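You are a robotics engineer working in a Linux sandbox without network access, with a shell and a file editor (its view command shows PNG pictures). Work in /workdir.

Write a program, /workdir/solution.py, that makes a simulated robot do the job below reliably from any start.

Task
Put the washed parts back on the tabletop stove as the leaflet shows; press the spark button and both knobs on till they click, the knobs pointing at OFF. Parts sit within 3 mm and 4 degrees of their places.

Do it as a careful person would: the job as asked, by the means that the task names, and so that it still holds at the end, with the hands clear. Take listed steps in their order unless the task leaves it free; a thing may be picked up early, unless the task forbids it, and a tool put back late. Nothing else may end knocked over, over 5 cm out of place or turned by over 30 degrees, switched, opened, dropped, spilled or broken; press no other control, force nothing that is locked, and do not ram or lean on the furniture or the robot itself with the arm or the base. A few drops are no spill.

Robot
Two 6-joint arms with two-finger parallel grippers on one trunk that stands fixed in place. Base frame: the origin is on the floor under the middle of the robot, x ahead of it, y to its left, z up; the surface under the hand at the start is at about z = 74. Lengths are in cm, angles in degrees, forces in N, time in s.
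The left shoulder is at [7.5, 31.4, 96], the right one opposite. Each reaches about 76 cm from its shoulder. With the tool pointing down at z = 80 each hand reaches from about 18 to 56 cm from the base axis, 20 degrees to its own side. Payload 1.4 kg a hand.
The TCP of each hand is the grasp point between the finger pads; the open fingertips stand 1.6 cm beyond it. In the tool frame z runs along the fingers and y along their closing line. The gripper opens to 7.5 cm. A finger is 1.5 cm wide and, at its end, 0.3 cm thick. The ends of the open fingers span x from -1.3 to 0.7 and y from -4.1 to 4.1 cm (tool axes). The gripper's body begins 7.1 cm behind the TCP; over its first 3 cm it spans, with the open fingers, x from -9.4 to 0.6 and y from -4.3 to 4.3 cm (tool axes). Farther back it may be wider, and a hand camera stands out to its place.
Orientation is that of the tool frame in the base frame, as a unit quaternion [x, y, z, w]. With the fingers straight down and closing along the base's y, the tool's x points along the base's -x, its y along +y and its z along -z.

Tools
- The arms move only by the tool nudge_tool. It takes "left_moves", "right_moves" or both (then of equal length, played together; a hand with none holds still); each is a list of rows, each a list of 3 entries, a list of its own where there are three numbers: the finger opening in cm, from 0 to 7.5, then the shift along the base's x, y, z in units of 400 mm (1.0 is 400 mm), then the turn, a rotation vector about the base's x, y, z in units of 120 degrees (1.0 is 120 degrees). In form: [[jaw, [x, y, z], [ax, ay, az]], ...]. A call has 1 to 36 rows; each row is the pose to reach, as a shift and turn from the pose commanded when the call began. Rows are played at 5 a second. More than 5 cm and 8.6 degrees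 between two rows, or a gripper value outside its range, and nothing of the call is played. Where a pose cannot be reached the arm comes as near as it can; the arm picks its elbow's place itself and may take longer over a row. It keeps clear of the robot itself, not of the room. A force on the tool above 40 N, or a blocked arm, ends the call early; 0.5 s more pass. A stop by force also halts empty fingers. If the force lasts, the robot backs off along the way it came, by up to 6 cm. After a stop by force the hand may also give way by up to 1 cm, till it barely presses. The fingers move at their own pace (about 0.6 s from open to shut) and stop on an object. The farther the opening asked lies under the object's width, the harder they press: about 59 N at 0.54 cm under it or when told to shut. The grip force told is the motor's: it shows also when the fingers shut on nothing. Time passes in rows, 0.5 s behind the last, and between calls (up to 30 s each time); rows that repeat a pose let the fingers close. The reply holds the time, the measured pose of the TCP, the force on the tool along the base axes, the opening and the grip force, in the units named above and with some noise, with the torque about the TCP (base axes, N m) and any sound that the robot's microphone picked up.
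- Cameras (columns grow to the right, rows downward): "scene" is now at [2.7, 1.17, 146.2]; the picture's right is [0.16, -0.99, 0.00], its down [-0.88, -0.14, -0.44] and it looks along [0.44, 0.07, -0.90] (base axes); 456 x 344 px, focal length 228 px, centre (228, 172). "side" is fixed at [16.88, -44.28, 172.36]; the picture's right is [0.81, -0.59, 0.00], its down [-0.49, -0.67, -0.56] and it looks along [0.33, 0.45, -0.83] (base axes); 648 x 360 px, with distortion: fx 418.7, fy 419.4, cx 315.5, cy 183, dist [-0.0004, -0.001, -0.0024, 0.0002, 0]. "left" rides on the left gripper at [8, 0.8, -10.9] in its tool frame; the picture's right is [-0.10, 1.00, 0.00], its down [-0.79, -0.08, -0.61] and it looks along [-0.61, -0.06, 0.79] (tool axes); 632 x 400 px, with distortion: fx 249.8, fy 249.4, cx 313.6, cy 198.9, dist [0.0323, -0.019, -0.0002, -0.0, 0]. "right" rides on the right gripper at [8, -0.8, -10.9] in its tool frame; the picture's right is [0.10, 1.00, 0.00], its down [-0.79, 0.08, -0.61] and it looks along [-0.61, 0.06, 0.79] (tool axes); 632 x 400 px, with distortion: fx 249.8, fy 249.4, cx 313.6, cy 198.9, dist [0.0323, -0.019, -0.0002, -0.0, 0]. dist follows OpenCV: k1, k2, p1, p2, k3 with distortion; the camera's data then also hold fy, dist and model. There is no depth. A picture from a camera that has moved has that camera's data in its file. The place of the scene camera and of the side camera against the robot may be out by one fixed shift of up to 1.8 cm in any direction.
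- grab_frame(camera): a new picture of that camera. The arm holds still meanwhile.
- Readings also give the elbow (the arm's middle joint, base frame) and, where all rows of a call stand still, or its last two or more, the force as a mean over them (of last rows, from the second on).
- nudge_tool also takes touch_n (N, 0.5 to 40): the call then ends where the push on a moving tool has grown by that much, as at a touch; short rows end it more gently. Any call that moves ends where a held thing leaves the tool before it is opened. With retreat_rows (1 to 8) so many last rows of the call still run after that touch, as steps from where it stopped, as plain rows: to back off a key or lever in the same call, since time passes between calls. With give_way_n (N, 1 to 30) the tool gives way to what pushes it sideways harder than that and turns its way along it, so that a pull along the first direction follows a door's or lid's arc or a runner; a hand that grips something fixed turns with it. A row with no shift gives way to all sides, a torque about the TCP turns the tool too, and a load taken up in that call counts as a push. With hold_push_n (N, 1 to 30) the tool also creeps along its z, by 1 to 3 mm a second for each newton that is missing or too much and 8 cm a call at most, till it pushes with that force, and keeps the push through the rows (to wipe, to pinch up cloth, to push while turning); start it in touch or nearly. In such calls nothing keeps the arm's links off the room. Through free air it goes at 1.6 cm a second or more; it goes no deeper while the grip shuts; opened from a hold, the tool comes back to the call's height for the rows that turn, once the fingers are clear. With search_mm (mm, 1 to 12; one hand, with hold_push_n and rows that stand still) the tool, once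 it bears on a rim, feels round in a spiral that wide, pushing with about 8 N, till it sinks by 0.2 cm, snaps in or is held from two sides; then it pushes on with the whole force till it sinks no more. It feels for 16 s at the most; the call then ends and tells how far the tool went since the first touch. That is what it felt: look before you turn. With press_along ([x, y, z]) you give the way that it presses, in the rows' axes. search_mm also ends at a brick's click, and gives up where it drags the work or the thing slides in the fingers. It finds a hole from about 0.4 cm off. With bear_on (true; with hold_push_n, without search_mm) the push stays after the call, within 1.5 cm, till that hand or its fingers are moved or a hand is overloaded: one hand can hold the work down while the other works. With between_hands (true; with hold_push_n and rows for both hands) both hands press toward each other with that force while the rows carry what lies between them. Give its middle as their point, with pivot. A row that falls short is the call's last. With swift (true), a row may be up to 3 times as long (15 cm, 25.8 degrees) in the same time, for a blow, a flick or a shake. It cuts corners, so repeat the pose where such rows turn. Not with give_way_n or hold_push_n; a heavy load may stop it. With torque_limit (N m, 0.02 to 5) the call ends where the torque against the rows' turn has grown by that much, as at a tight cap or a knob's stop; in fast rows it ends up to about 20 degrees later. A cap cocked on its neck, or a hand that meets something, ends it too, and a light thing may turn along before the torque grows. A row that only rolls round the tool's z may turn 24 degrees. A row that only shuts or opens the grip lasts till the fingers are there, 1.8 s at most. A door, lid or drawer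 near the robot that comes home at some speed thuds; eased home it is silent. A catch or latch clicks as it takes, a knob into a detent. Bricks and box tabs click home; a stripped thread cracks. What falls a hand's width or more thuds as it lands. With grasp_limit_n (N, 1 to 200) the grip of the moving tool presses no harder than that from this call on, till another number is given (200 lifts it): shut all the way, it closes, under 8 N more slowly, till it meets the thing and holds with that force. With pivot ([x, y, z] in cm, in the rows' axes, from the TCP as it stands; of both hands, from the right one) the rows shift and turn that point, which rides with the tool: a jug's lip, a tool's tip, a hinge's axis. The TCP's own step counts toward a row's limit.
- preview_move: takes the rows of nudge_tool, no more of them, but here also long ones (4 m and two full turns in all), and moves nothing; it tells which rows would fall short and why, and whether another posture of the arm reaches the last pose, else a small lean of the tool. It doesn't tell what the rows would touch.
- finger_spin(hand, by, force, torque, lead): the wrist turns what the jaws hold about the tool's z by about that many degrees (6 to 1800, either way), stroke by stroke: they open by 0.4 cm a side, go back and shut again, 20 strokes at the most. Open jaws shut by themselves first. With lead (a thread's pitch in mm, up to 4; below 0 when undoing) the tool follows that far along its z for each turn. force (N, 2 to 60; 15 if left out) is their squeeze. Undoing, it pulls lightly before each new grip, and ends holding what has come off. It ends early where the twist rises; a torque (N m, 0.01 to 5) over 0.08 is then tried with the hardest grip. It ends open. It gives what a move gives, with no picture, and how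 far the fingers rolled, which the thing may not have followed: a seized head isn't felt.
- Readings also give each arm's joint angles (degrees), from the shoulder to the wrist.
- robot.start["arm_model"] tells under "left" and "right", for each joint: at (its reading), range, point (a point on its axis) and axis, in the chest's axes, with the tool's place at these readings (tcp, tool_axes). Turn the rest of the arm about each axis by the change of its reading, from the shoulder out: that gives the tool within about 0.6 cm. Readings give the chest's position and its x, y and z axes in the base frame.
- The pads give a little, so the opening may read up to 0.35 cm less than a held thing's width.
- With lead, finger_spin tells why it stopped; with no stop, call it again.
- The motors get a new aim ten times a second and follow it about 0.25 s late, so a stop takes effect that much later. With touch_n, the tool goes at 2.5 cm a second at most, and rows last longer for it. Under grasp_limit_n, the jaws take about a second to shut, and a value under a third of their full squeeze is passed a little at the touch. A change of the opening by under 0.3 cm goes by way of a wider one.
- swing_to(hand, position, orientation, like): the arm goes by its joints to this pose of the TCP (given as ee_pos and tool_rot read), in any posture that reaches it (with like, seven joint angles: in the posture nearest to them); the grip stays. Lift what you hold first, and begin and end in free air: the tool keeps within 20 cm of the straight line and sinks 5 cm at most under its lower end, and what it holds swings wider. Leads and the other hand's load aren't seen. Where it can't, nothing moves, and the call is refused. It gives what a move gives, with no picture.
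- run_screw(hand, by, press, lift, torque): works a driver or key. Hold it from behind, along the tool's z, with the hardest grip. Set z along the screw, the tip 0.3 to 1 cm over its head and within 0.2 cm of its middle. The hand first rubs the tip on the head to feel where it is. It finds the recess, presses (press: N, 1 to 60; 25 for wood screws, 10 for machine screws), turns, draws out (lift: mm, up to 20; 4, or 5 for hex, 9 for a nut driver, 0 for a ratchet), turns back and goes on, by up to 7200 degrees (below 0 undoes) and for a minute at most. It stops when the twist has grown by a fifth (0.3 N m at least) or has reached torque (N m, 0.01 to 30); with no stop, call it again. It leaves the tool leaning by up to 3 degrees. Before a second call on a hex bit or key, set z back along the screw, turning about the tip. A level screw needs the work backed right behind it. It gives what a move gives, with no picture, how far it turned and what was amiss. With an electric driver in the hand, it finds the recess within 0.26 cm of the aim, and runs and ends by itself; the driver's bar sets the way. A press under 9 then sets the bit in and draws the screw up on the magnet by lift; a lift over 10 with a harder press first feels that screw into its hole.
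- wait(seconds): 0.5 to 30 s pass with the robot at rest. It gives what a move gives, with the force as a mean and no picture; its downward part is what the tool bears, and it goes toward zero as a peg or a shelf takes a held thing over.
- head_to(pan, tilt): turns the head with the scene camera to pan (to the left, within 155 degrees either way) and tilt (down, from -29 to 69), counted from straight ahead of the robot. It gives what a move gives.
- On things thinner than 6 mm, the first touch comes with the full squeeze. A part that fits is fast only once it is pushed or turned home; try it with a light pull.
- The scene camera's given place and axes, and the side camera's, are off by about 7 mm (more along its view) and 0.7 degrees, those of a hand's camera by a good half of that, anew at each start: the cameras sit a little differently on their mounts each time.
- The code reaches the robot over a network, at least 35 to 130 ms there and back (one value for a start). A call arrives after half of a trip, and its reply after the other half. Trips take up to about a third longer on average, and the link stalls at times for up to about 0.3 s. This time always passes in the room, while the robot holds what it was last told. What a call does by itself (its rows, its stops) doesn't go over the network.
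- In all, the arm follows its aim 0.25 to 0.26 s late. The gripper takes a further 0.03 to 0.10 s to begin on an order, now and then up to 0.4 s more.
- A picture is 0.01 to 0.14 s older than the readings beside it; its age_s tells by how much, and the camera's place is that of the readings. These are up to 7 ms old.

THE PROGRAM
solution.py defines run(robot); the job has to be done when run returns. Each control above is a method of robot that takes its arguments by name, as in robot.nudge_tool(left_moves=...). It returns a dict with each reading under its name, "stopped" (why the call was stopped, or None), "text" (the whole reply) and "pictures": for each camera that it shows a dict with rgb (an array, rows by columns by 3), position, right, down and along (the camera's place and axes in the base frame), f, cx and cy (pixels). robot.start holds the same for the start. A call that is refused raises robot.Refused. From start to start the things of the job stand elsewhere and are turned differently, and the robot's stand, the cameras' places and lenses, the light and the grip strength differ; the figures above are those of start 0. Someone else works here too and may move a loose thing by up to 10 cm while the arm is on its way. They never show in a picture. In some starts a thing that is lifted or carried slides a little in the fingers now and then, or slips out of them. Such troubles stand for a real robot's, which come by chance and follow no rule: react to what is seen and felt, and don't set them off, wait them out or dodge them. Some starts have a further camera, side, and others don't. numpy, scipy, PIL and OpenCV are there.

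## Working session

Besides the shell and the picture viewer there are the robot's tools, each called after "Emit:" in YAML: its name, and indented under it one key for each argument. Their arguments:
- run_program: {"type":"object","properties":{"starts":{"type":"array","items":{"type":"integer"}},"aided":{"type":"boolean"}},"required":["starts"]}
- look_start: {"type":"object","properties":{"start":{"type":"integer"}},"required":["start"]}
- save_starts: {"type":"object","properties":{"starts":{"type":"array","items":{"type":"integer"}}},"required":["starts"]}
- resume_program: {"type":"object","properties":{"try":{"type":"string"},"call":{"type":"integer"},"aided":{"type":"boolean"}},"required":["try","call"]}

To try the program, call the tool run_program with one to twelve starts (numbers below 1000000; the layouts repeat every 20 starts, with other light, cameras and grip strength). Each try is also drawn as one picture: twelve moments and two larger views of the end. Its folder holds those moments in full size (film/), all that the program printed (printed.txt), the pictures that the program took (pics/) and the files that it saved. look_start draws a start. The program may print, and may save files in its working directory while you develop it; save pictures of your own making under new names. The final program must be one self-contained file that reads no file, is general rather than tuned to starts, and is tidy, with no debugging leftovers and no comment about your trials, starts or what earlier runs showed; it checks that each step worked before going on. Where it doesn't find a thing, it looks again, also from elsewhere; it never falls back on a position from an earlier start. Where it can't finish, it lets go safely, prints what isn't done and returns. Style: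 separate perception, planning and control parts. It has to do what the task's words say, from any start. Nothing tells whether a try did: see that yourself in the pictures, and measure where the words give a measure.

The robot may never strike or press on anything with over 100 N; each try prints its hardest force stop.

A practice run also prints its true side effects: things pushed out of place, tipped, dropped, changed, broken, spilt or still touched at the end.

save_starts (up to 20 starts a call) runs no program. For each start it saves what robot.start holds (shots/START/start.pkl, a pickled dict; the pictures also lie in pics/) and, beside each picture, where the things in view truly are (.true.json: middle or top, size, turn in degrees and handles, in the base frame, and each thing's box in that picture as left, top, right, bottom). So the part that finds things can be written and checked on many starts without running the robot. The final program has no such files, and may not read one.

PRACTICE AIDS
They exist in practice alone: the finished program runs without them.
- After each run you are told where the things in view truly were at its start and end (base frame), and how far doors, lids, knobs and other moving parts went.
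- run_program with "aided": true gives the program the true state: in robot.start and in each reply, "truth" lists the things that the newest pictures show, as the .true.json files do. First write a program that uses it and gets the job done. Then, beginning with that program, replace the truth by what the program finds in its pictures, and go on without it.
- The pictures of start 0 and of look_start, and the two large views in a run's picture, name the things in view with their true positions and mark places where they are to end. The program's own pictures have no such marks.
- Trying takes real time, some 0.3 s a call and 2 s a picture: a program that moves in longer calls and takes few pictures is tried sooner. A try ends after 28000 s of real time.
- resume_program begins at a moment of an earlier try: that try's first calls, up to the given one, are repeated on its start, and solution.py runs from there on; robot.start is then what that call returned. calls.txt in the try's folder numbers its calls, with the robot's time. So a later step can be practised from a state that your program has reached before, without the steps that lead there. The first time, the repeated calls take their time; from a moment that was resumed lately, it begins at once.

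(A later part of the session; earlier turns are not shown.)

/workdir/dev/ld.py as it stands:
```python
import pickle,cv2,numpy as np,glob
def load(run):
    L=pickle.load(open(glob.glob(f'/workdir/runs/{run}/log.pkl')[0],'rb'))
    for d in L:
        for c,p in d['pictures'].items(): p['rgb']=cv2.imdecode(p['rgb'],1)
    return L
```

```bash
cd /workdir; cat src/g_planning.py; ls dev; cat dev/rec.py dev/mk.sh dev/t_let.py
```

```text
# ======================================================================================
# Planning: grips, viewpoints and routes
# ======================================================================================

HOVER = 5.5          # a hand comes straight down from this height over its work
RELAY_COST = 2.2     # of setting a part down on the way to take it anew


class Relief:
    """The height of whatever stands around, on a grid."""

    CELL, CORNER, CELLS = 0.2, np.array([-10.0, -95.0]), np.array([600, 950])

    def __init__(self, bodies):
        self.height = np.full(self.CELLS, TABLE, np.float32)
        for points in (carry(T, shape.cloud) for shape, T in bodies):
            np.maximum.at(self.height, self.cells(points), points[:, 2].astype(np.float32))
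        self.widened = {}

    def cells(self, points):
        return tuple(np.clip(((points[..., i] - self.CORNER[i]) / self.CELL).astype(np.int32), 0, self.CELLS[i] - 1)
                     for i in (0, 1))

    def under(self, points, margin):
        """The greatest height within the margin around each point."""
        if margin not in self.widened:
            size = 2 * round(margin / self.CELL) + 1
            disc = cv2.getStructuringElement(cv2.MORPH_ELLIPSE, (size, size))
            self.widened[margin] = cv2.dilate(self.height, disc)
        return self.widened[margin][self.cells(points)]

    def shortfall(self, tools, cloud, margin):
        """How far each tool pose must rise to keep the points of the cloud clear."""
        points, room = cloud
        tools, points = tools.astype(np.float32), points.astype(np.float32)
        placed = points @ tools[..., :3, :3].swapaxes(-1, -2) + tools[..., None, :3, 3]
        return (self.under(placed, margin) + room - placed[..., 2]).max(-1)


def strain(hand, tools):
    """How awkward each pose is for the arm; infinite where it is out of reach."""
    posture = Posture(hand.name, hand.error.reading_for(tools))
    cost = (0.4 * (posture.joints[..., 5] / 90) ** 2 + (np.maximum(12 - posture.leeway, 0) / 10) ** 2
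            + (np.maximum(2.5 - posture.slack, 0) / 1.5) ** 2)
    for T in hand.balked:
        cost += 1.3 * np.exp(-(np.linalg.norm((tools - T) * [8, 8, 8, 1], axis=(-2, -1)) / 7) ** 2)
    return np.where(posture.possible(2.5, 0.65), cost, np.inf)


def stance_cost(hand, relief, tools, opening, easy_lean):
    """The cost of working at each pose with the fingers open, coming straight down to it."""
    cost = strain(hand, tools) + (np.degrees(np.arccos(np.clip(-tools[..., 2, 2], -1, 1))) / easy_lean) ** 2
    left = np.isfinite(cost)
    if left.any():
        cloud, line_of_sight = gripper_cloud(hand.name, opening), np.linspace((2, 0, -1.3), hand.mount[:3, 3], 14)
        cost[left] += (0.7 * strain(hand, raised(tools[left], HOVER))
                       + np.where(relief.shortfall(tools[left], cloud, 0.4) > 0, np.inf, 0)
                       + 0.5 * np.clip(relief.shortfall(tools[left], cloud, 1.2), 0, 1)
                       + 4 * np.clip(relief.shortfall(tools[left], (line_of_sight, 0.3), 0.2), 0, 1))
    return cost


def stances(hand, relief, kind, T, easy_lean, twists=(0,), near=None):
    """For each grip on a part at T: its least cost, and the part's frame turned to suit it."""
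    grips, weakness = kind.grips
    frames = T @ kind.turns(twists)
    tools = frames @ grips[:, None]
    cost = (stance_cost(hand, relief, tools, kind.opening, easy_lean) + weakness[:, None]
            + np.resize(twists, len(frames)) ** 2 / 150)
    if near is not None:
        cost += np.linalg.norm(tools[..., :3, :3] - near[:3, :3], axis=(-2, -1))
    return cost.min(1), frames[cost.argmin(1)]


@dataclass
class Move:
    """One carry of a part: `turn @ grip` is the tool in the part's frame, `goal @ grip` in the room."""
    cost: float
    hand: Hand
    part: Part
    turn: np.ndarray
    grip: np.ndarray
    goal: np.ndarray
    place: Place = None          # that the part is fitted to at the goal
    catch: Part = None           # or another part that it rakes in from the goal,
    stroke: np.ndarray = None    # by this shift; with neither, it is only set down there

    @property
    def pick(self):
        return self.part.pose @ self.turn @ self.grip


def best_move(hands, part, picks, drops):
    """The cheapest carry, from each hand's stances at both of its ends."""
    moves = []
    for hand, (pick_cost, frames), (drop_cost, goals) in zip(hands, picks, drops):
        i = (pick_cost + drop_cost).argmin()
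        moves.append(Move(pick_cost[i] + drop_cost[i], hand, part, inverse(part.pose) @ frames[i],
                          part.kind.grips[0][i], goals[i]))
    return min(moves, key=lambda move: move.cost)


def free_spots(scene, part):
    """Level places on the stove's front and on the boards where the part can be set down."""
    radius = part.kind.radius
    spots = list(carry(scene.stove, grid([-7.5], [-14.5, -4.75, 4.75, 14.5], [0]))) if radius < 3 else []
    for board in scene.boards:
        points = carry(board, grid(*(steps(-half, half, 4.0) for half in BOARD_HALF - radius - 0.5), [0]))
        spots += list(points[(np.abs(carry(inverse(scene.stove), points)[:, :2]) > STOVE_HALF + radius + 2).any(1)])
    return [spot for spot in spots if all(np.hypot(*(spot - p.pose[:3, 3])[:2]) > radius + p.kind.radius + 1.2
                                          for p in scene.parts if p is not part)]


def plan_move(scene, hands, part, place):
    """The next carry on the part's way to its place: straight there, or to where it is taken anew."""
    kind, goal = part.kind, scene.goal(place)
    relief = Relief(scene.obstacles(part))
    picks = [stances(hand, relief, kind, part.pose, 35, kind.twists) for hand in hands]
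    drops = [stances(hand, relief, kind, goal, 22) for hand in hands]
    best = best_move(hands, part, picks, drops)
    best.place = place
    least = RELAY_COST + sum(min(cost.min() for cost, _ in end) for end in (picks, drops))
    if best.cost <= least or not np.isfinite(least):
        return best
    spots = sorted(free_spots(scene, part), key=lambda spot: np.linalg.norm(spot - part.pose[:3, 3])
                   + 1.5 * np.linalg.norm(spot - goal[:3, 3]))
    for tried, spot in enumerate(spots):
        if best.cost < least + 0.15 * tried:
            break
        for yaw in np.arange(0, kind.period or 1, 30):
            relays = [stances(hand, relief, kind, upright(*spot, yaw), 50) for hand in hands]
            move = best_move(hands, part, picks, relays)
            move.cost += RELAY_COST + best_move(hands, part, relays, drops).cost
            best = min(best, move, key=lambda m: m.cost)
    return best


def easier_spots(scene, hand, part):
    """Shifts along the ground that bring a part to where the hand can take it, each with its cost."""
    kind, relief = part.kind, Relief(scene.obstacles(part))
    outline, inward = carry(part.pose, circle(kind.radius - 0.5, 0)), unit(SHOULDER[hand.name] - part.pose[:3, 3])
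    for way in circle(1, 0, 72):
        cost_before = np.inf
        for length in range(2, 21) if way @ inward > -0.3 else ():
            if (relief.under(outline + length * way, 0.0) > part.pose[2, 3] + 0.4).any():
                break
            cost = stances(hand, relief, kind, shifted(part.pose, length * way), 35)[0].min()
            if np.isfinite(cost):
                yield cost + min(cost_before, 8) + 0.1 * length, length * way    # the part may stop short
            cost_before = cost


def rake_strokes(part, shift, before, after):
    """Ways to shift a part with a tilted pan support: its first poses, their strokes and their costs.

    The lowest stretch of the hoop starts just behind the part, or inside the rim of a pan. The part
    goes midway between the stroke and the direction that the hoop faces.
    """
    skew, tilt, spin, aside = grid(range(-50, 51, 10), range(10, 91, 5), range(0, 90, 15), steps(-3, 3, 0.5)).T
    heading = np.degrees(np.arctan2(shift[1], shift[0]))
    facing, tilted, spun = (from_rotvec(np.outer(np.radians(angles), axis))
                            for angles, axis in ((heading + skew / 2, UP), (-tilt, (0, 1, 0)), (spin, UP)))
    ahead = part.kind.radius - 2.8 if part.kind is PAN else -part.kind.radius - 1.3
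    lowest = np.c_[np.full(len(aside), ahead), aside, np.full(len(aside), 0.9)]
    offsets = dot(facing, (lowest - tilted @ (-HOOP_RADIUS, 0, 0.27))[:, None])
    frames = pose(facing @ tilted @ spun, part.pose[:3, 3] + offsets)
    strokes = from_rotvec(np.outer(np.radians(-skew / 2), UP)) @ (shift + 2.5 * unit(shift))
    drift = np.linalg.norm(shift) * np.sin(np.radians(skew / 2))
    cost = (skew / 30) ** 2 + (aside / 2.5) ** 2 + ((aside - drift) / 2.5) ** 2
    for (margin, penalty), share in product(((0.4, np.inf), (0.8, 0.3), (1.2, 0.1)), steps(0, 1, 0.125)):
        left = np.flatnonzero(np.isfinite(cost))
        shortfall = (after if share else before).shortfall(shifted(frames[left], share * strokes[left]),
                                                           (SUPPORT.shape.cloud[::4], 0.1), margin)
        cost[left[shortfall > 0]] += penalty
    return [(frames[i], strokes[i], cost[i]) for i in np.argsort(cost)[:150] if np.isfinite(cost[i])]


def plan_rake(scene, hands, part):
    """How to rake a part that cannot be taken where it lies to a better spot, with a loose pan support."""
    hand = min(hands, key=lambda hand: np.linalg.norm(SHOULDER[hand.name] - part.pose[:3, 3]))
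    spots = sorted(easier_spots(scene, hand, part), key=lambda spot: spot[0])
    moves = []
    for rake in [support for support in scene.loose(SUPPORT) if support is not part]:
        before, after = Relief(scene.obstacles(rake)), Relief(scene.obstacles(rake, part))
        picks = stances(hand, before, SUPPORT, rake.pose, 60)
        for tried, (spot_cost, shift) in enumerate(spots[:120] if np.isfinite(picks[0].min()) else ()):
            if moves and tried >= 8:
                break
            for frame, stroke, cost in rake_strokes(part, shift, before, after):
                move = best_move([hand], rake, [picks], [stances(hand, before, SUPPORT, frame, 60)])
                tools = shifted(move.goal, np.outer(steps(0.25, 1, 0.25), stroke)) @ move.grip
                move.cost += spot_cost + cost + stance_cost(hand, after, tools, SUPPORT.opening, 60).max()
                if np.isfinite(move.cost):
                    moves.append(replace(move, catch=part, stroke=stroke))
    if not moves:
        raise Doubt(part, f'the {part.kind.name} is out of reach')
    return min(moves, key=lambda move: move.cost)


def adjust_move(scene, move):
    """The same carry, planned anew for where the part and the hand are now."""
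    hand, part = move.hand, move.part
    relief = Relief(scene.obstacles(part))
    picks = stances(hand, relief, part.kind, part.pose, 35, part.kind.twists, hand.tool)
    adjusted = best_move([hand], part, [picks], [stances(hand, relief, part.kind, move.goal, 22 if move.place else 50)])
    return replace(move, cost=adjusted.cost, turn=adjusted.turn, grip=adjusted.grip, goal=adjusted.goal)


def drop_frame(scene, hand, goal):
    """The goal's frame, turned to suit the way in which the hand holds its part."""
    kind = hand.part.kind
    relief = Relief(scene.obstacles(hand.part))
    for lift in (0.0, 0.15, 0.3, 0.5):
        frames = raised(goal, lift) @ kind.turns()
        cost = stance_cost(hand, relief, frames @ inverse(hand.hold), kind.opening, 50)
        if np.isfinite(cost.min()):
            return frames[cost.argmin()]
    return None


def spare_goal(scene, hand, near):
    """The free place nearest to a point where the hand can set its part down."""
    for spot in sorted(free_spots(scene, hand.part), key=lambda spot: np.linalg.norm(spot - near))[:20]:
        for yaw in np.arange(0, hand.part.kind.period or 1, 30):
            goal = upright(*spot, yaw_of(hand.tool @ hand.hold) + yaw)
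            if drop_frame(scene, hand, goal) is not None:
                return goal
    raise Mishap(f'there is no room to set the {hand.part.kind.name} down')


def landing(scene, hand):
    """The nearest tool pose that lets the held part, however it hangs, touch down on a free place."""
    kind, relief = hand.part.kind, Relief(scene.obstacles(hand.part))
    for spot in sorted(free_spots(scene, hand.part), key=lambda spot: np.linalg.norm(spot - hand.tool[:3, 3])):
        for yaw in (0, 45, -45, 90, -90):
            tool = pose(turn(2, yaw) @ hand.tool[:3, :3])
            load = carry(tool @ hand.hold, kind.shape.cloud)
            tool = shifted(tool, spot - [*load[:, :2].mean(0), load[:, 2].min()])
            tool = raised(tool, max(relief.shortfall(tool, gripper_cloud(hand.name, kind.opening), 0.4), 0))
            if tool[2, 3] < spot[2] + 2 * kind.radius + 2 and np.isfinite(strain(hand, raised(tool, [0, 3]))).all():
                return tool
    raise Mishap(f'there is no room to let the {kind.name} go')


def misfit(part, goal):
    """How far a part is from a goal: to the side, upward, and by its greatest angle."""
    local = inverse(goal) @ part.pose
    yaw = abs(wrap(yaw_of(local), part.kind.period)) if part.kind.period else 0.0
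    return np.hypot(*local[:2, 3]), local[2, 3], max(lean_of(local), yaw)


def viewpoint(scene, hand, target, distance, avoid=()):
    """The cost and the pose of a clear look at a point, from other sides than the cameras in `avoid`."""
    relief, cloud = Relief(scene.obstacles()), gripper_cloud(hand.name, FULL_OPENING)
    rotations = np.array([pointing(yaw, tilt) for yaw in range(0, 360, 15) for tilt in range(-15, 46, 5)])
    sight = rotations @ turn(1, -18)[:, 2]
    ranges = distance * np.array([1.0, 1.2, 1.5])[:, None]
    cameras = target - ranges[..., None] * sight
    tools = pose(rotations, cameras - rotations @ hand.mount[:3, 3])
    ray = target - sight[:, None] * np.arange(4.0, 16.0)[:, None]
    cost = (strain(hand, tools) + np.interp(-sight[:, 2], (0.4, 0.6, 1), (6, 1.2, 0)) + 3 * (ranges / distance - 1)
            + 3 * (relief.under(ray, 0.4) > ray[..., 2]).any(1)
            + 0.15 * np.linalg.norm(rotations - hand.tool[:3, :3], axis=(1, 2))
            + np.where(relief.shortfall(tools, cloud, 1.6) > -1.5, np.inf, 0))
    for camera in avoid:
        cost += 3 * np.exp(-np.linalg.norm(cameras - camera[:3, 3], axis=-1) / (0.4 * distance))
    best = np.unravel_index(cost.argmin(), cost.shape)
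    return cost[best], tools[best]


def sight_quality(hand, relief, cameras, points):
    """From 0 to 1: how well the hand's camera at each pose shows each point of a level surface."""
    ray = points - cameras[:, None, :3, 3]
    distance = np.linalg.norm(ray, axis=-1)
    quality = np.minimum(34 / distance, 1) ** 2 * np.clip((-ray[..., 2] / distance - 0.45) / 0.3, 0, 1)
    back = (points + 0.8 * UP)[:, None] - (ray / distance[..., None])[:, :, None] * np.c_[[2.0, 4.5, 7.0, 12.0]]
    return quality * hand.window(ray @ cameras[:, :3, :3]) * (relief.under(back, 0.4) < back[..., 2]).all(-1)


def survey_pose(scene, hand, coverage):
    """The pose from which the hand sees most of what needs a look, and the worth of that look."""
    relief, side = Relief(scene.fixtures()), 1 if hand.name == 'left' else -1
    spots = grid(steps(22, 62, 8), scene.stove[1, 3] + side * steps(0, 48, 8), [88.0, 95.0])
    rotations = np.array([pointing(yaw, tilt) for yaw in range(-90, 91, 30) for tilt in (-15, 0, 15, 30)])
    tools = pose(rotations[:, None], spots).reshape(-1, 4, 4)
    tools = tools[strain(hand, tools) < 1]
    cameras = tools @ hand.mount
    worth = sight_quality(hand, relief, cameras, coverage.tiles) @ coverage.need
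    for camera in coverage.cameras:
        worth *= 1 - 0.8 * np.exp(-np.linalg.norm(cameras[:, :3, 3] - camera[:3, 3], axis=1) / 8)
    worth /= 1 + 0.1 * np.linalg.norm(tools[:, :3, :3] - hand.tool[:3, :3], axis=(1, 2))
    relief, cloud = Relief(scene.obstacles()), gripper_cloud(hand.name, FULL_OPENING)
    for i in np.argsort(-worth):
        if relief.shortfall(tools[i], cloud, 1.6) < -2:
            return worth[i], tools[i]
    return 0.0, None


def between(start, end, shares):
    """Poses on the straight way from one pose to another."""
    return displaced(start, np.outer(shares, displacement(end, start)))


def stride(start, end):
    """The length of a step between poses, a turn of 3 degrees counting as 1 cm."""
    step = displacement(end, start)
    return max(np.linalg.norm(step[3:]), np.degrees(np.linalg.norm(step[:3])) / 3)


def paced(hand, readings):
    """Rows through these poses, with more of them where a step is long or the elbow is nearly straight.

    A nearly straight arm strays from its readings when the elbow turns fast.
    """
    poses = [hand.aim, *readings]
    elbow = np.minimum(Posture(hand.name, np.array(poses)).joints[:, 2], 35)
    counts = [int(max(stride(a, b) / 2.5, abs(change))) + 1 for a, b, change in zip(poses, readings, np.diff(elbow))]
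    return np.concatenate([between(a, b, np.arange(1, n + 1) / n) for a, b, n in zip(poses, readings, counts)])


def sweep(hand, start, end, pull, lean):
    """Poses from start to end, drawn towards the shoulder and leaning outward on the way."""
    def heading(T):
        out = Posture(hand.name, T).out
        bearing = np.degrees(np.arctan2(out[1], out[0]))
        return bearing + wrap(np.degrees(np.arctan2(-T[0, 1], T[1, 1])) - bearing)

    first, last = heading(start), heading(end)
    shares = steps(0, 1, 1 / (stride(start, end) + abs(last - first) / 3 + 2 * abs(pull) + lean / 2 + 1))
    unturned = [pose(turn(2, -yaw) @ T[:3, :3], T[:3, 3]) for yaw, T in ((first, start), (last, end))]
    tools = displaced(between(*unturned, shares), np.outer(np.radians(first + shares * (last - first)), np.eye(6)[2]))
    out, bulge = Posture(hand.name, tools).out, np.minimum(4 * np.minimum(shares, 1 - shares), 1)[:, None]
    return displaced(tools, bulge * np.c_[np.radians(lean) * np.cross(out, UP), -pull * out])


def outline_in_transit(hand, caution):
    """Points on the gripper and its load, and the room to keep under each; a load may slide and droop."""
    points, room = gripper_cloud(hand.name, round(hand.width * 2 + 0.5) / 2)
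    if hand.part:
        load = carry(hand.hold, hand.part.kind.shape.cloud[::3])
        droop = 0.3 * caution * np.linalg.norm(load, axis=1)
        points, room = np.vstack([points, load]), np.r_[room, 0.1 + droop]
    return points, room + 1.2 + 0.8 * caution


def route(scene, hand, end):
    """Stretches of poses that take the hand and its load to `end`: up, across and down."""
    start, relief = hand.tool, Relief(scene.obstacles(hand.part))
    detours = grid([0, 3, 6, 10, 15, -5, -10], [0, 10, 20], [1.0, 0.5, 0.0]).tolist()
    for pull, lean, caution in sorted(detours, key=lambda d: abs(d[0]) + d[1] / 2 - 25 * d[2]):
        tools = sweep(hand, start, end, pull, lean)
        cloud = outline_in_transit(hand, caution * min(gap_between(start, end) / 6, 1))
        z = tools[:, 2, 3] + np.maximum(relief.shortfall(tools, cloud, 1.6), 0)
        z = np.minimum(np.maximum.accumulate(z), np.maximum.accumulate(z[::-1])[::-1])
        tools[:, 2, 3] = (z - 1.2 * np.abs(np.subtract.outer(*[np.arange(len(z))] * 2))).max(1)
        legs = [between(start, tools[0], steps(0, 1, 0.2)), tools, between(tools[-1], end, steps(0, 1, 0.2))]
        way = np.concatenate(legs)
        way = way[np.linalg.norm(way - start, axis=(1, 2)) > 2]
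        if not len(way) or Posture(hand.name, hand.error.reading_for(way)).possible(0.5, 0.3 * caution + 0.05).all():
            return legs
    raise Mishap(f'the {hand.name} arm has no free way')
FP.pkl
FP2.pkl
aid.py
ba.py
ba0.py
base.py
bb.py
c1.py
c2.py
c3.py
calls.py
chains
crop.py
cv.py
d1.py
d2.py
d3.py
d4.py
d5.py
d6.py
d7.py
e1.py
e2.py
e3.py
ed.py
el.py
f0.py
f1.py
g1.py
g2.py
h1.py
k1.py
k2.py
k3.py
kobs.pkl
ld.py
lint.py
lu.py
m1.py
mk.sh
mkchains.py
mont.py
mv.py
o1.pkl
o2.pkl
o3.pkl
old
p1.py
p2.py
p3.py
pic.py
plan0.py
pm.py
pm_10.pkl
pr1.py
pr2.py
pr3.py
pr4.py
pr5.py
pr6.py
r1.py
r10.py
r11.py
r12.py
r13.py
r14.py
r2.py
r3.py
r4.py
r5.py
r6.py
r7.py
r8.py
r9.py
rec.py
rp.out
rp.py
s1.py
s2.py
s3.py
s4.py
s44.py
s45.py
s5.py
s6.py
s7.py
seg.sh
sf.py
st.py
st8.py
t1.py
t2.py
t3.py
t4.py
t_dist.py
t_let.py
var
x1.py
x2.py


import pickle,time,traceback,builtins
OUT=open('dev.txt','w',buffering=1)
def say(*a): builtins.print(*a,file=OUT)
def print(*a): builtins.print('[%d]'%len(REC.log),*a); say('!!!!',*a)
class Rec:
    def __init__(s,r):
        s.r=r; s.start=r.start; s.Refused=r.Refused; s.log=[]; s.seen=None; s.add('start',{},r.start)
    def add(s,name,kw,rep):
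        d=dict(rep); d['tag']=name; d['kw']=kw
        d['pictures']={c:{k:(cv2.imencode('.png',v)[1] if k=='rgb' else v) for k,v in p.items()} for c,p in (rep.get('pictures') or {}).items()}
        s.log.append(d); s.last=rep; s.t=rep.get('t',getattr(s,'t',0))
        if name=='grab_frame': s.seen=rep.get('truth')
        if name=='nudge_tool':
            h='left' if 'left_moves' in kw else 'right'; g={k:v for k,v in kw.items() if 'moves' not in k}
            if g or rep['stopped'] or rep.get('heard'): say('   call',len(s.log)-1,h,g,'F',rep[h+'_wrist_force'],'w',rep[h+'_grip_width'],'stopped:',str(rep['stopped'])[:75],'heard',rep.get('heard'))
    def __getattr__(s,name):
        def f(**kw):
            t=time.time(); rep=getattr(s.r,name)(**kw); s.add(name,kw,rep); s.log[-1]['wall']=(t,time.time(),time.process_time()); return rep
        return f
    def save(s): pickle.dump(s.log,open('log.pkl','wb'))
def fmt(d): return '[%4.1f %4.1f %4.1f |%5.2f %5.2f %5.2f]'%(*np.degrees(d[:3]),*d[3:])
def spy(cls,name,show):
    f=getattr(cls,name) if cls else globals()[name]
    def g(*a,**k):
        st=show(*a,**k); next(st); r=f(*a,**k)
        try: st.send(r)
        except StopIteration: pass
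        return r
    if cls: setattr(cls,name,g)
    else: globals()[name]=g
_search=search_pose; FITS=[]
def search_pose(*a,**k):
    FITS.append(_search(*a,**k)); del FITS[:-3]; return FITS[-1]
def tru(part):
    c=[t for t in (REC.seen or []) if t['name']==part.kind.name]
    if not c: return ''
    t=min(c,key=lambda t:np.linalg.norm(np.array(t['centre'])-part.pose[:3,3])); return 'TRUE %s y%s t%s z%s'%(t['centre'][:2],t['yaw'],t['tilt'],t['foot_top_z'][0])
def _loc(hand,view,scene,*a,**k):
    t=hand.tool; r=yield; f=FITS[-1]
    REC.log[-1]['note']=dict(hand=hand.name,camera=view.camera,mount=hand.mount,width=hand.width,stove=scene.stove,boards=scene.boards,leaflets=scene.leaflets,fits=[],things=[(p.kind.name,p.pose,bool(p.place)) for p in scene.parts],tool=hand.tool,hold=hand.hold if hand.part else None)
    say('   pic %d t%.0f %s loc %.2f/%d'%(len(REC.log)-1,REC.t,hand.name[0],f.support,f.seen),fmt(displacement(hand.tool,t)),'' if r else 'DISAGREE' if f.seen>300 else 'no stove')
def _trk(scene,part,view,*a,**k):
    t=part.pose; c=part.covariance; FITS.clear(); r=yield; f,g=FITS[0],FITS[-1]
    REC.log[-1].get('note',{}).get('fits',[]).append((part.kind.name,t,c,a,part.pose,f.support,g.support,g.pose))
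    say('     trk %s %.2f,%.2f/%d'%(part.kind.name[-9:],f.support,g.support,f.seen),fmt(displacement(part.pose,t)),'at %.2f %.2f %.2f l%.1f y%.1f'%(*part.pose[:3,3],lean_of(part.pose),yaw_of(part.pose)),tru(part),'' if r else 'NOT THERE')
def _cal(hand,picture):
    t=hand.mount; r=yield
    say('   calib',hand.name,'sup %.2f'%FITS[-1].support,fmt(displacement(hand.mount,t)))
def _adm(scene,p):
    yield
    if p in scene.parts: say('     admit %s m%.2f at %.1f %.1f %.1f l%.0f'%(p.kind.name,p.merit,*p.pose[:3,3],lean_of(p.pose)),tru(p))
def _plan(scene,hands,part,place):
    m=yield
    say('==',place.name,m.hand.name,'cost %.1f lean %.0f'%(m.cost,180-lean_of(m.pick)),'twist %.0f'%yaw_of(m.turn),'from',part.pose[:3,3].round(1),'direct' if m.place else m.goal[:3,3].round(1))
def _drag(scene,hands,part):
    m=yield
    T=m.goal@m.grip; say('== RAKE',m.hand.name,m.stroke.round(1),'cost %.1f tilt %.0f lean %.0f pick %.0f slack %.2f'%(m.cost,lean_of(m.goal),180-lean_of(T),180-lean_of(m.pick),Posture(m.hand.name,m.hand.error.reading_for(T)).slack))
def _swung(hand,view,scene):
    r=yield
    say('     SWUNG?',r,[round(f.support,2) for f in FITS])
def _trav(d,hand,end):
    yield
    if stride(hand.tool,end)>0.9: say('   travel miss',fmt(displacement(hand.tool,end)),'slack %.2f'%Posture(hand.name,hand.error.reading).slack)
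def _mis(part,goal):
    r=yield
    say('     misfit %.2f %.2f %.1f'%r)
def _lose(s,part,pts,r):
    say('   LOSE',part.kind.name,part.pose[:3,3].round(1),r); yield
def _jaw(s,hand,o):
    yield
    say('   jaws',o,'->',hand.width)
spy(None,'plan_rake',_drag); spy(Hand,'find_swung',_swung); spy(Driver,'travel',_trav); spy(Hand,'locate',_loc); spy(Scene,'track',_trk); spy(Hand,'calibrate',_cal); spy(Scene,'admit',_adm); spy(None,'plan_move',_plan); spy(None,'misfit',_mis); spy(Lookout,'lose',_lose); spy(Driver,'set_jaws',_jaw)
_run=run
def run(robot):
    global REC
    REC=Rec(robot)
    try: _run(REC)
    except Exception: print(traceback.format_exc()[-500:])
    finally: REC.save()
cd /workdir; cat src/*.py dev/rec.py > solution.py; python -c "import ast;ast.parse(open('solution.py').read())"

# development only: force the recovery paths
_pick=Fitter.pick; _done=set()
def pick(self,move):
    _pick(self,move)
    h=move.hand
    if move.part.kind not in _done and not move.catch:
        _done.add(move.part.kind)
        keep=h.hold; pads=pose(position=(0,0,.8)); h.hold=pads@pose(turn(1,40))@inverse(pads)@h.hold
        try:
            self.check_hold(h,0.7,0.05,fresh=False); print('swung test',move.part.kind.name,'off by %.2f'%stride(h.hold,keep))
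        except Mishap as e: print('swung test',e)
        h.hold=keep; move.part.pose=h.tool@keep
        self.let_go(h); raise Mishap('forced let_go of '+move.part.kind.name)
Fitter.pick=pick
_as=Job.assemble
def assemble(self):
    global landing
    for place in PLACES[:-1]:
        if not self.fill(place): return
    move=plan_move(self.scene,self.driver.hands,self.lookout.part_for(PLACES[-1]),PLACES[-1]); _pick(self.fitter,move)
    if self.scene.stove[1,3]>10:
        def landing(*a): raise Mishap('forced: no landing')
Job.assemble=assemble
```

```bash
cd /workdir; cat dev/plan0.py dev/ba.py dev/aid.py dev/ed.py dev/mont.py; ls shots | head -50 | tr '\n' ' '; ls runs/028_start1006/pics | head -5; cat runs/028_start1006/pics/301_*.json; df -h /workdir | tail -1
```

```text
exec(open('/workdir/dev/ba.py').read()); exec(open('/workdir/dev/aid.py').read())
import time,json
for n in map(int,sys.argv[1:] or range(20)):
    s=pickle.load(open(f'shots/{n}/start.pkl','rb')); T=json.load(open(f'shots/{n}/pics/000_scene.true.json'))['things']
    sc=Scene(); seed(sc,T); hands=[Hand(h,s,s['pictures'][h]) for h in HANDS]
    for h in hands: h.error.follow(pose(pointing(0),(25,48 if h.name=='left' else -48,100)))
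    print('layout',n,len(sc.parts)); t=time.time(); line=[]
    for place in PLACES:
        ps=[p for p in sc.parts if p.kind is place.kind and not p.place]
        if not ps: line.append(place.name+' MISSING'); continue
        part=min(ps,key=lambda p:gap_between(p.pose,sc.goal(place))); txt=place.name.replace('burner ','').replace('left ','L').replace('right ','R')[:12]+':'
        for k in range(3):
            m=plan_move(sc,hands,part,place)
            if not np.isfinite(m.cost): txt+=' NONE'; part.place=place; part.pose=sc.goal(place); break
            h=m.hand; lean=lambda T:np.degrees(np.arccos(-T[2,2]))
            txt+=' %s%.0f/%.1f'%(h.name[0],lean(m.pick),m.cost)+('t%.0f'%yaw_of(m.turn) if part.kind is KNOB else '')
            try:
                h.width=part.kind.opening
                route(sc,h,raised(m.pick,HOVER)); h.error.follow(h.error.reading_for(m.pick)); h.width=part.kind.width
                h.part=part; h.hold=inverse(m.grip); e=m.goal@m.grip
                route(sc,h,raised(e,HOVER))
            except Mishap: txt+=' NOROUTE'
            h.error.follow(h.error.reading_for(m.goal@m.grip)); h.part=None; part.pose=m.goal
            if m.place: part.place=place; break
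            txt+='>(%.0f,%.0f,%.0f)'%tuple(m.goal[:3,3])
        line.append(txt)
    print('  '+' | '.join(line),'%.1fs'%(time.time()-t),flush=True)
"""development only: bundle adjustment of model dimensions from edges"""
import sys,os; sys.path.insert(0,'/workdir/dev')
from ld import *; from mont import mont
import glob
for f in sorted(glob.glob('/workdir/src/*.py')):
    exec(compile(open(f).read(),f,'exec'))
np.set_printoptions(precision=3,suppress=True,linewidth=170)
def draw(view,items,scale=2,others=(),flip=True,crop=None,gamma=.7,color=(255,0,255)):
    im=cv2.resize((255*(view.rgb[...,::-1]/255)**gamma).astype('u1'),None,fx=scale,fy=scale,interpolation=cv2.INTER_CUBIC)
    C=inverse(view.camera); pl=[(s,C@T) for s,T in items]; oth=[(s,C@T) for s,T in others]
    for i,(s,T) in enumerate(pl):
        e=view.edges_of(s,T,pl[:i]+pl[i+1:]+oth)
        for u in view.pixels(carry(T,e.points)):
            cv2.circle(im,tuple(np.round(((u+.5)*scale-.5)*8).astype(int)),6 if scale>1.5 else 3,color,-1,cv2.LINE_AA,3)
        for m in s.marks:
            u=view.pixels(carry(T,[*m[:2],0])); cv2.circle(im,tuple(np.round(((u+.5)*scale-.5)*8).astype(int)),12,(0,255,0),-1,cv2.LINE_AA,3)
    if crop is not None:
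        u=view.project(crop[0]); x,y=(u*scale).astype(int); h=int(crop[1]*scale)
        im=cv2.copyMakeBorder(im,h+2000,h+2000,h+2000,h+2000,0)[y+2000:y+2000+2*h,x+2000:x+2000+2*h]
    return im[::-1,::-1].copy() if flip else im

def bundle(make,params,free,obs,iters=(3,2,2,1.5,1.5),psig=.3,verbose=True):
    """make(params,o)->Shape; obs: dicts with view, T (shape pose in base), guess, sigma"""
    params=dict(params); p0=dict(params)
    for reach in iters:
        H=np.eye(len(free))/psig**2; g=np.array([(p0[k]-params[k]) for k in free])/psig**2; grp={};tot=[];cache={}
        for o in obs:
            key=o.get('key')
            if key not in cache: cache[key]=(make(params,o),[make({**params,k:params[k]+1e-4},o) for k in free])
            s,ds=cache[key]
            v=o['view'];T=o['T'];Tc=inverse(v.camera)@T
            oth=[(a,inverse(v.camera)@b) for a,b in o.get('others',())]
            e=v.edges_of(s,Tc,oth)
            if len(e.points)<10: continue
            px,n,ext=v.trace(e,Tc); off,cl=v.match(px,n,e.tone,reach)
            P=e.points; w=e.weight*np.minimum(ext/8,1)*cl
            dP=[]
            for d in ds:
                if len(d.edges)!=len(s.edges): dP.append(0*P);continue
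                d0=d.solids; d.solids=[]; f=d.facing(inverse(Tc)[:3,3]); d.solids=d0
                full=np.full((len(d.edges),3),np.nan); full[f.index]=f.points
                x=np.nan_to_num((full[e.index]-P)/1e-4); x[np.abs(x).max(1)>30]=0; dP.append(x)
            for j,m in enumerate(s.marks):
                fm=v.find_mark(Tc,m,oth+[(s,Tc)][:0])
                if fm is None: continue
                q=np.array([[*m[:2],0]]*2); P=np.r_[P,q]; n=np.r_[n,np.eye(2)]; off=np.r_[off,fm-v.pixels(carry(Tc,q[0]))]; w=np.r_[w,3,3]
                dP=[np.r_[x,(np.array([[*d.marks[j][:2],0]]*2)-q)/1e-4] for x,d in zip(dP,ds)]
            W=carry(T,P); px=v.project(W)
            sl=np.stack([((v.project(W+.01*a)-px)*n).sum(1)/.01 for a in np.eye(3)],1)
            J=np.c_[np.cross(W-T[:3,3],sl),sl]; G=np.stack([(x@T[:3,:3].T*sl).sum(1) for x in dP],1)
            w0=w.copy(); w=w/(1+(off/max(.6,.35*reach))**2)**2/.25
            pr=np.diag(o['sigma']**-2.); gk=o.get('group',id(o))
            if gk not in grp: grp[gk]=[pr.copy(),-pr@displacement(T,o['guess']),0]
            grp[gk][0]+=J.T@(J*w[:,None]); grp[gk][1]+=J.T@(w*off); grp[gk][2]=grp[gk][2]+J.T@(G*w[:,None])
            H+=G.T@(G*w[:,None]); g+=G.T@(w*off)
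            tot.append(off[cl.size and w0>.1]); o['med']=np.median(np.abs(off[w0>.05])) if (w0>.05).any() else 9
        for A,a,B in grp.values(): Ai=np.linalg.inv(A); H-=B.T@Ai@B; g-=B.T@Ai@a
        d=np.linalg.solve(H,g)
        for k,x in zip(free,d): params[k]+=x
        for o in obs:
            b=grp.get(o.get('group',id(o)))
            if b: o['T']=displaced(o['T'],np.linalg.solve(b[0],b[1]-b[2]@d))
        if verbose: print('reach',reach,'median',np.median(np.abs(np.concatenate(tot))).round(3))
    sd=np.sqrt(np.diag(np.linalg.inv(H)))
    print(', '.join(f'{k}={params[k]:.3f}' for k in free)); print(' sd',sd)
    return params
BYNAME={k.name:k for k in KINDS}
def true_pose(t,boards=()):
    k=BYNAME[t['name']]; c=np.array(t['centre'],float); R=turn(2,t['yaw']+90+(45 if k is SUPPORT else 0))
    if t['tilt'] and boards:
        B=min(boards,key=lambda B:np.linalg.norm(B[:3,3]-c)); l=carry(inverse(B),c)[:2]; i=np.argmax(np.abs(l)-BOARD_HALF)
        out=B[:3,i]*np.sign(l[i]); R=from_rotvec(np.radians(t['tilt'])*np.cross(UP,out))@R
        return pose(R,c-R[:,2]*k.height/2)
    return pose(R,(c[0],c[1],t['foot_top_z'][0]))
def seed(sc,T,parts=True):
    st=[t for t in T if 'tabletop' in t['name']][0]
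    sc.stove=upright(*st['centre'][:2],STOVE_TOP,st['yaw']+90)@upright(-.65,0,0)
    sc.boards=[upright(*t['centre'][:2],BOARD_TOP,t['yaw']+90) for t in T if 'board' in t['name']]
    sc.leaflets=[upright(sc.stove[0,3]+27,sc.stove[1,3],TABLE)@pose(turn(1,-59.5))@upright(15,0,0)]
    if parts: sc.parts=[Part(BYNAME[t['name']],true_pose(t,sc.boards),BYNAME[t['name']].doubt(1+t['tilt']/3,(.2,.2,.1))) for t in T if t['name'] in BYNAME]
def sub(f,a,b):
    s=open(f).read(); assert s.count(a)==1,(f,a,s.count(a)); open(f,'w').write(s.replace(a,b))
def cut(f,a,b,new):
    s=open(f).read(); i=s.index(a); j=s.index(b,i); open(f,'w').write(s[:i]+new+s[j:])
import sys,cv2,numpy as np,glob,os
def mont(ims,cols,out,labels=None):
    h=max(i.shape[0] for i in ims);w=max(i.shape[1] for i in ims)
    rows=(len(ims)+cols-1)//cols
    M=np.zeros((rows*h,cols*w,3),np.uint8)
    for k,i in enumerate(ims):
        i=i.copy()
        if labels: cv2.putText(i,str(labels[k]),(3,14),0,.5,(0,255,255),1)
        M[k//cols*h:k//cols*h+i.shape[0],k%cols*w:k%cols*w+i.shape[1]]=i
    cv2.imwrite(out,M)
if __name__=='__main__':
    d=sys.argv[1];sc=float(sys.argv[2]);cols=int(sys.argv[3]);ims=[];lab=[]
    crop=eval(os.environ.get('CROP','None'))
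    for n in sys.argv[4:]:
        f=glob.glob(f'{d}/pics/{int(n):03d}_*.png')[0]
        i=cv2.imread(f)
        if 'left' in f or 'right' in f: i=i[::-1,::-1]
        if crop: i=i[crop[1]:crop[3],crop[0]:crop[2]]
        ims.append(cv2.resize(i,None,fx=sc,fy=sc,interpolation=cv2.INTER_CUBIC));lab.append(n)
    mont(ims,cols,os.environ.get('OUT','v/a.png'),lab)
0 1 10 11 12 13 14 15 16 17 18 19 2 3 30 4 5 50 56 6 7 70 8 9 000_left.json
000_left.png
000_right.json
000_right.png
000_scene.json
{"position": [53.55, -21.99, 87.39], "right": [-0.7864, 0.6153, -0.0539], "down": [0.1842, 0.3169, 0.9304], "along": [0.5896, 0.7218, -0.3625], "f": 249.8, "cx": 313.6, "cy": 198.9, "fy": 249.4, "dist": [0.0323, -0.019, -0.0002, -0.0, 0], "model": "radial", "age_s": 0.032}/dev/vda        252G  3.3G   78G   4% /
```

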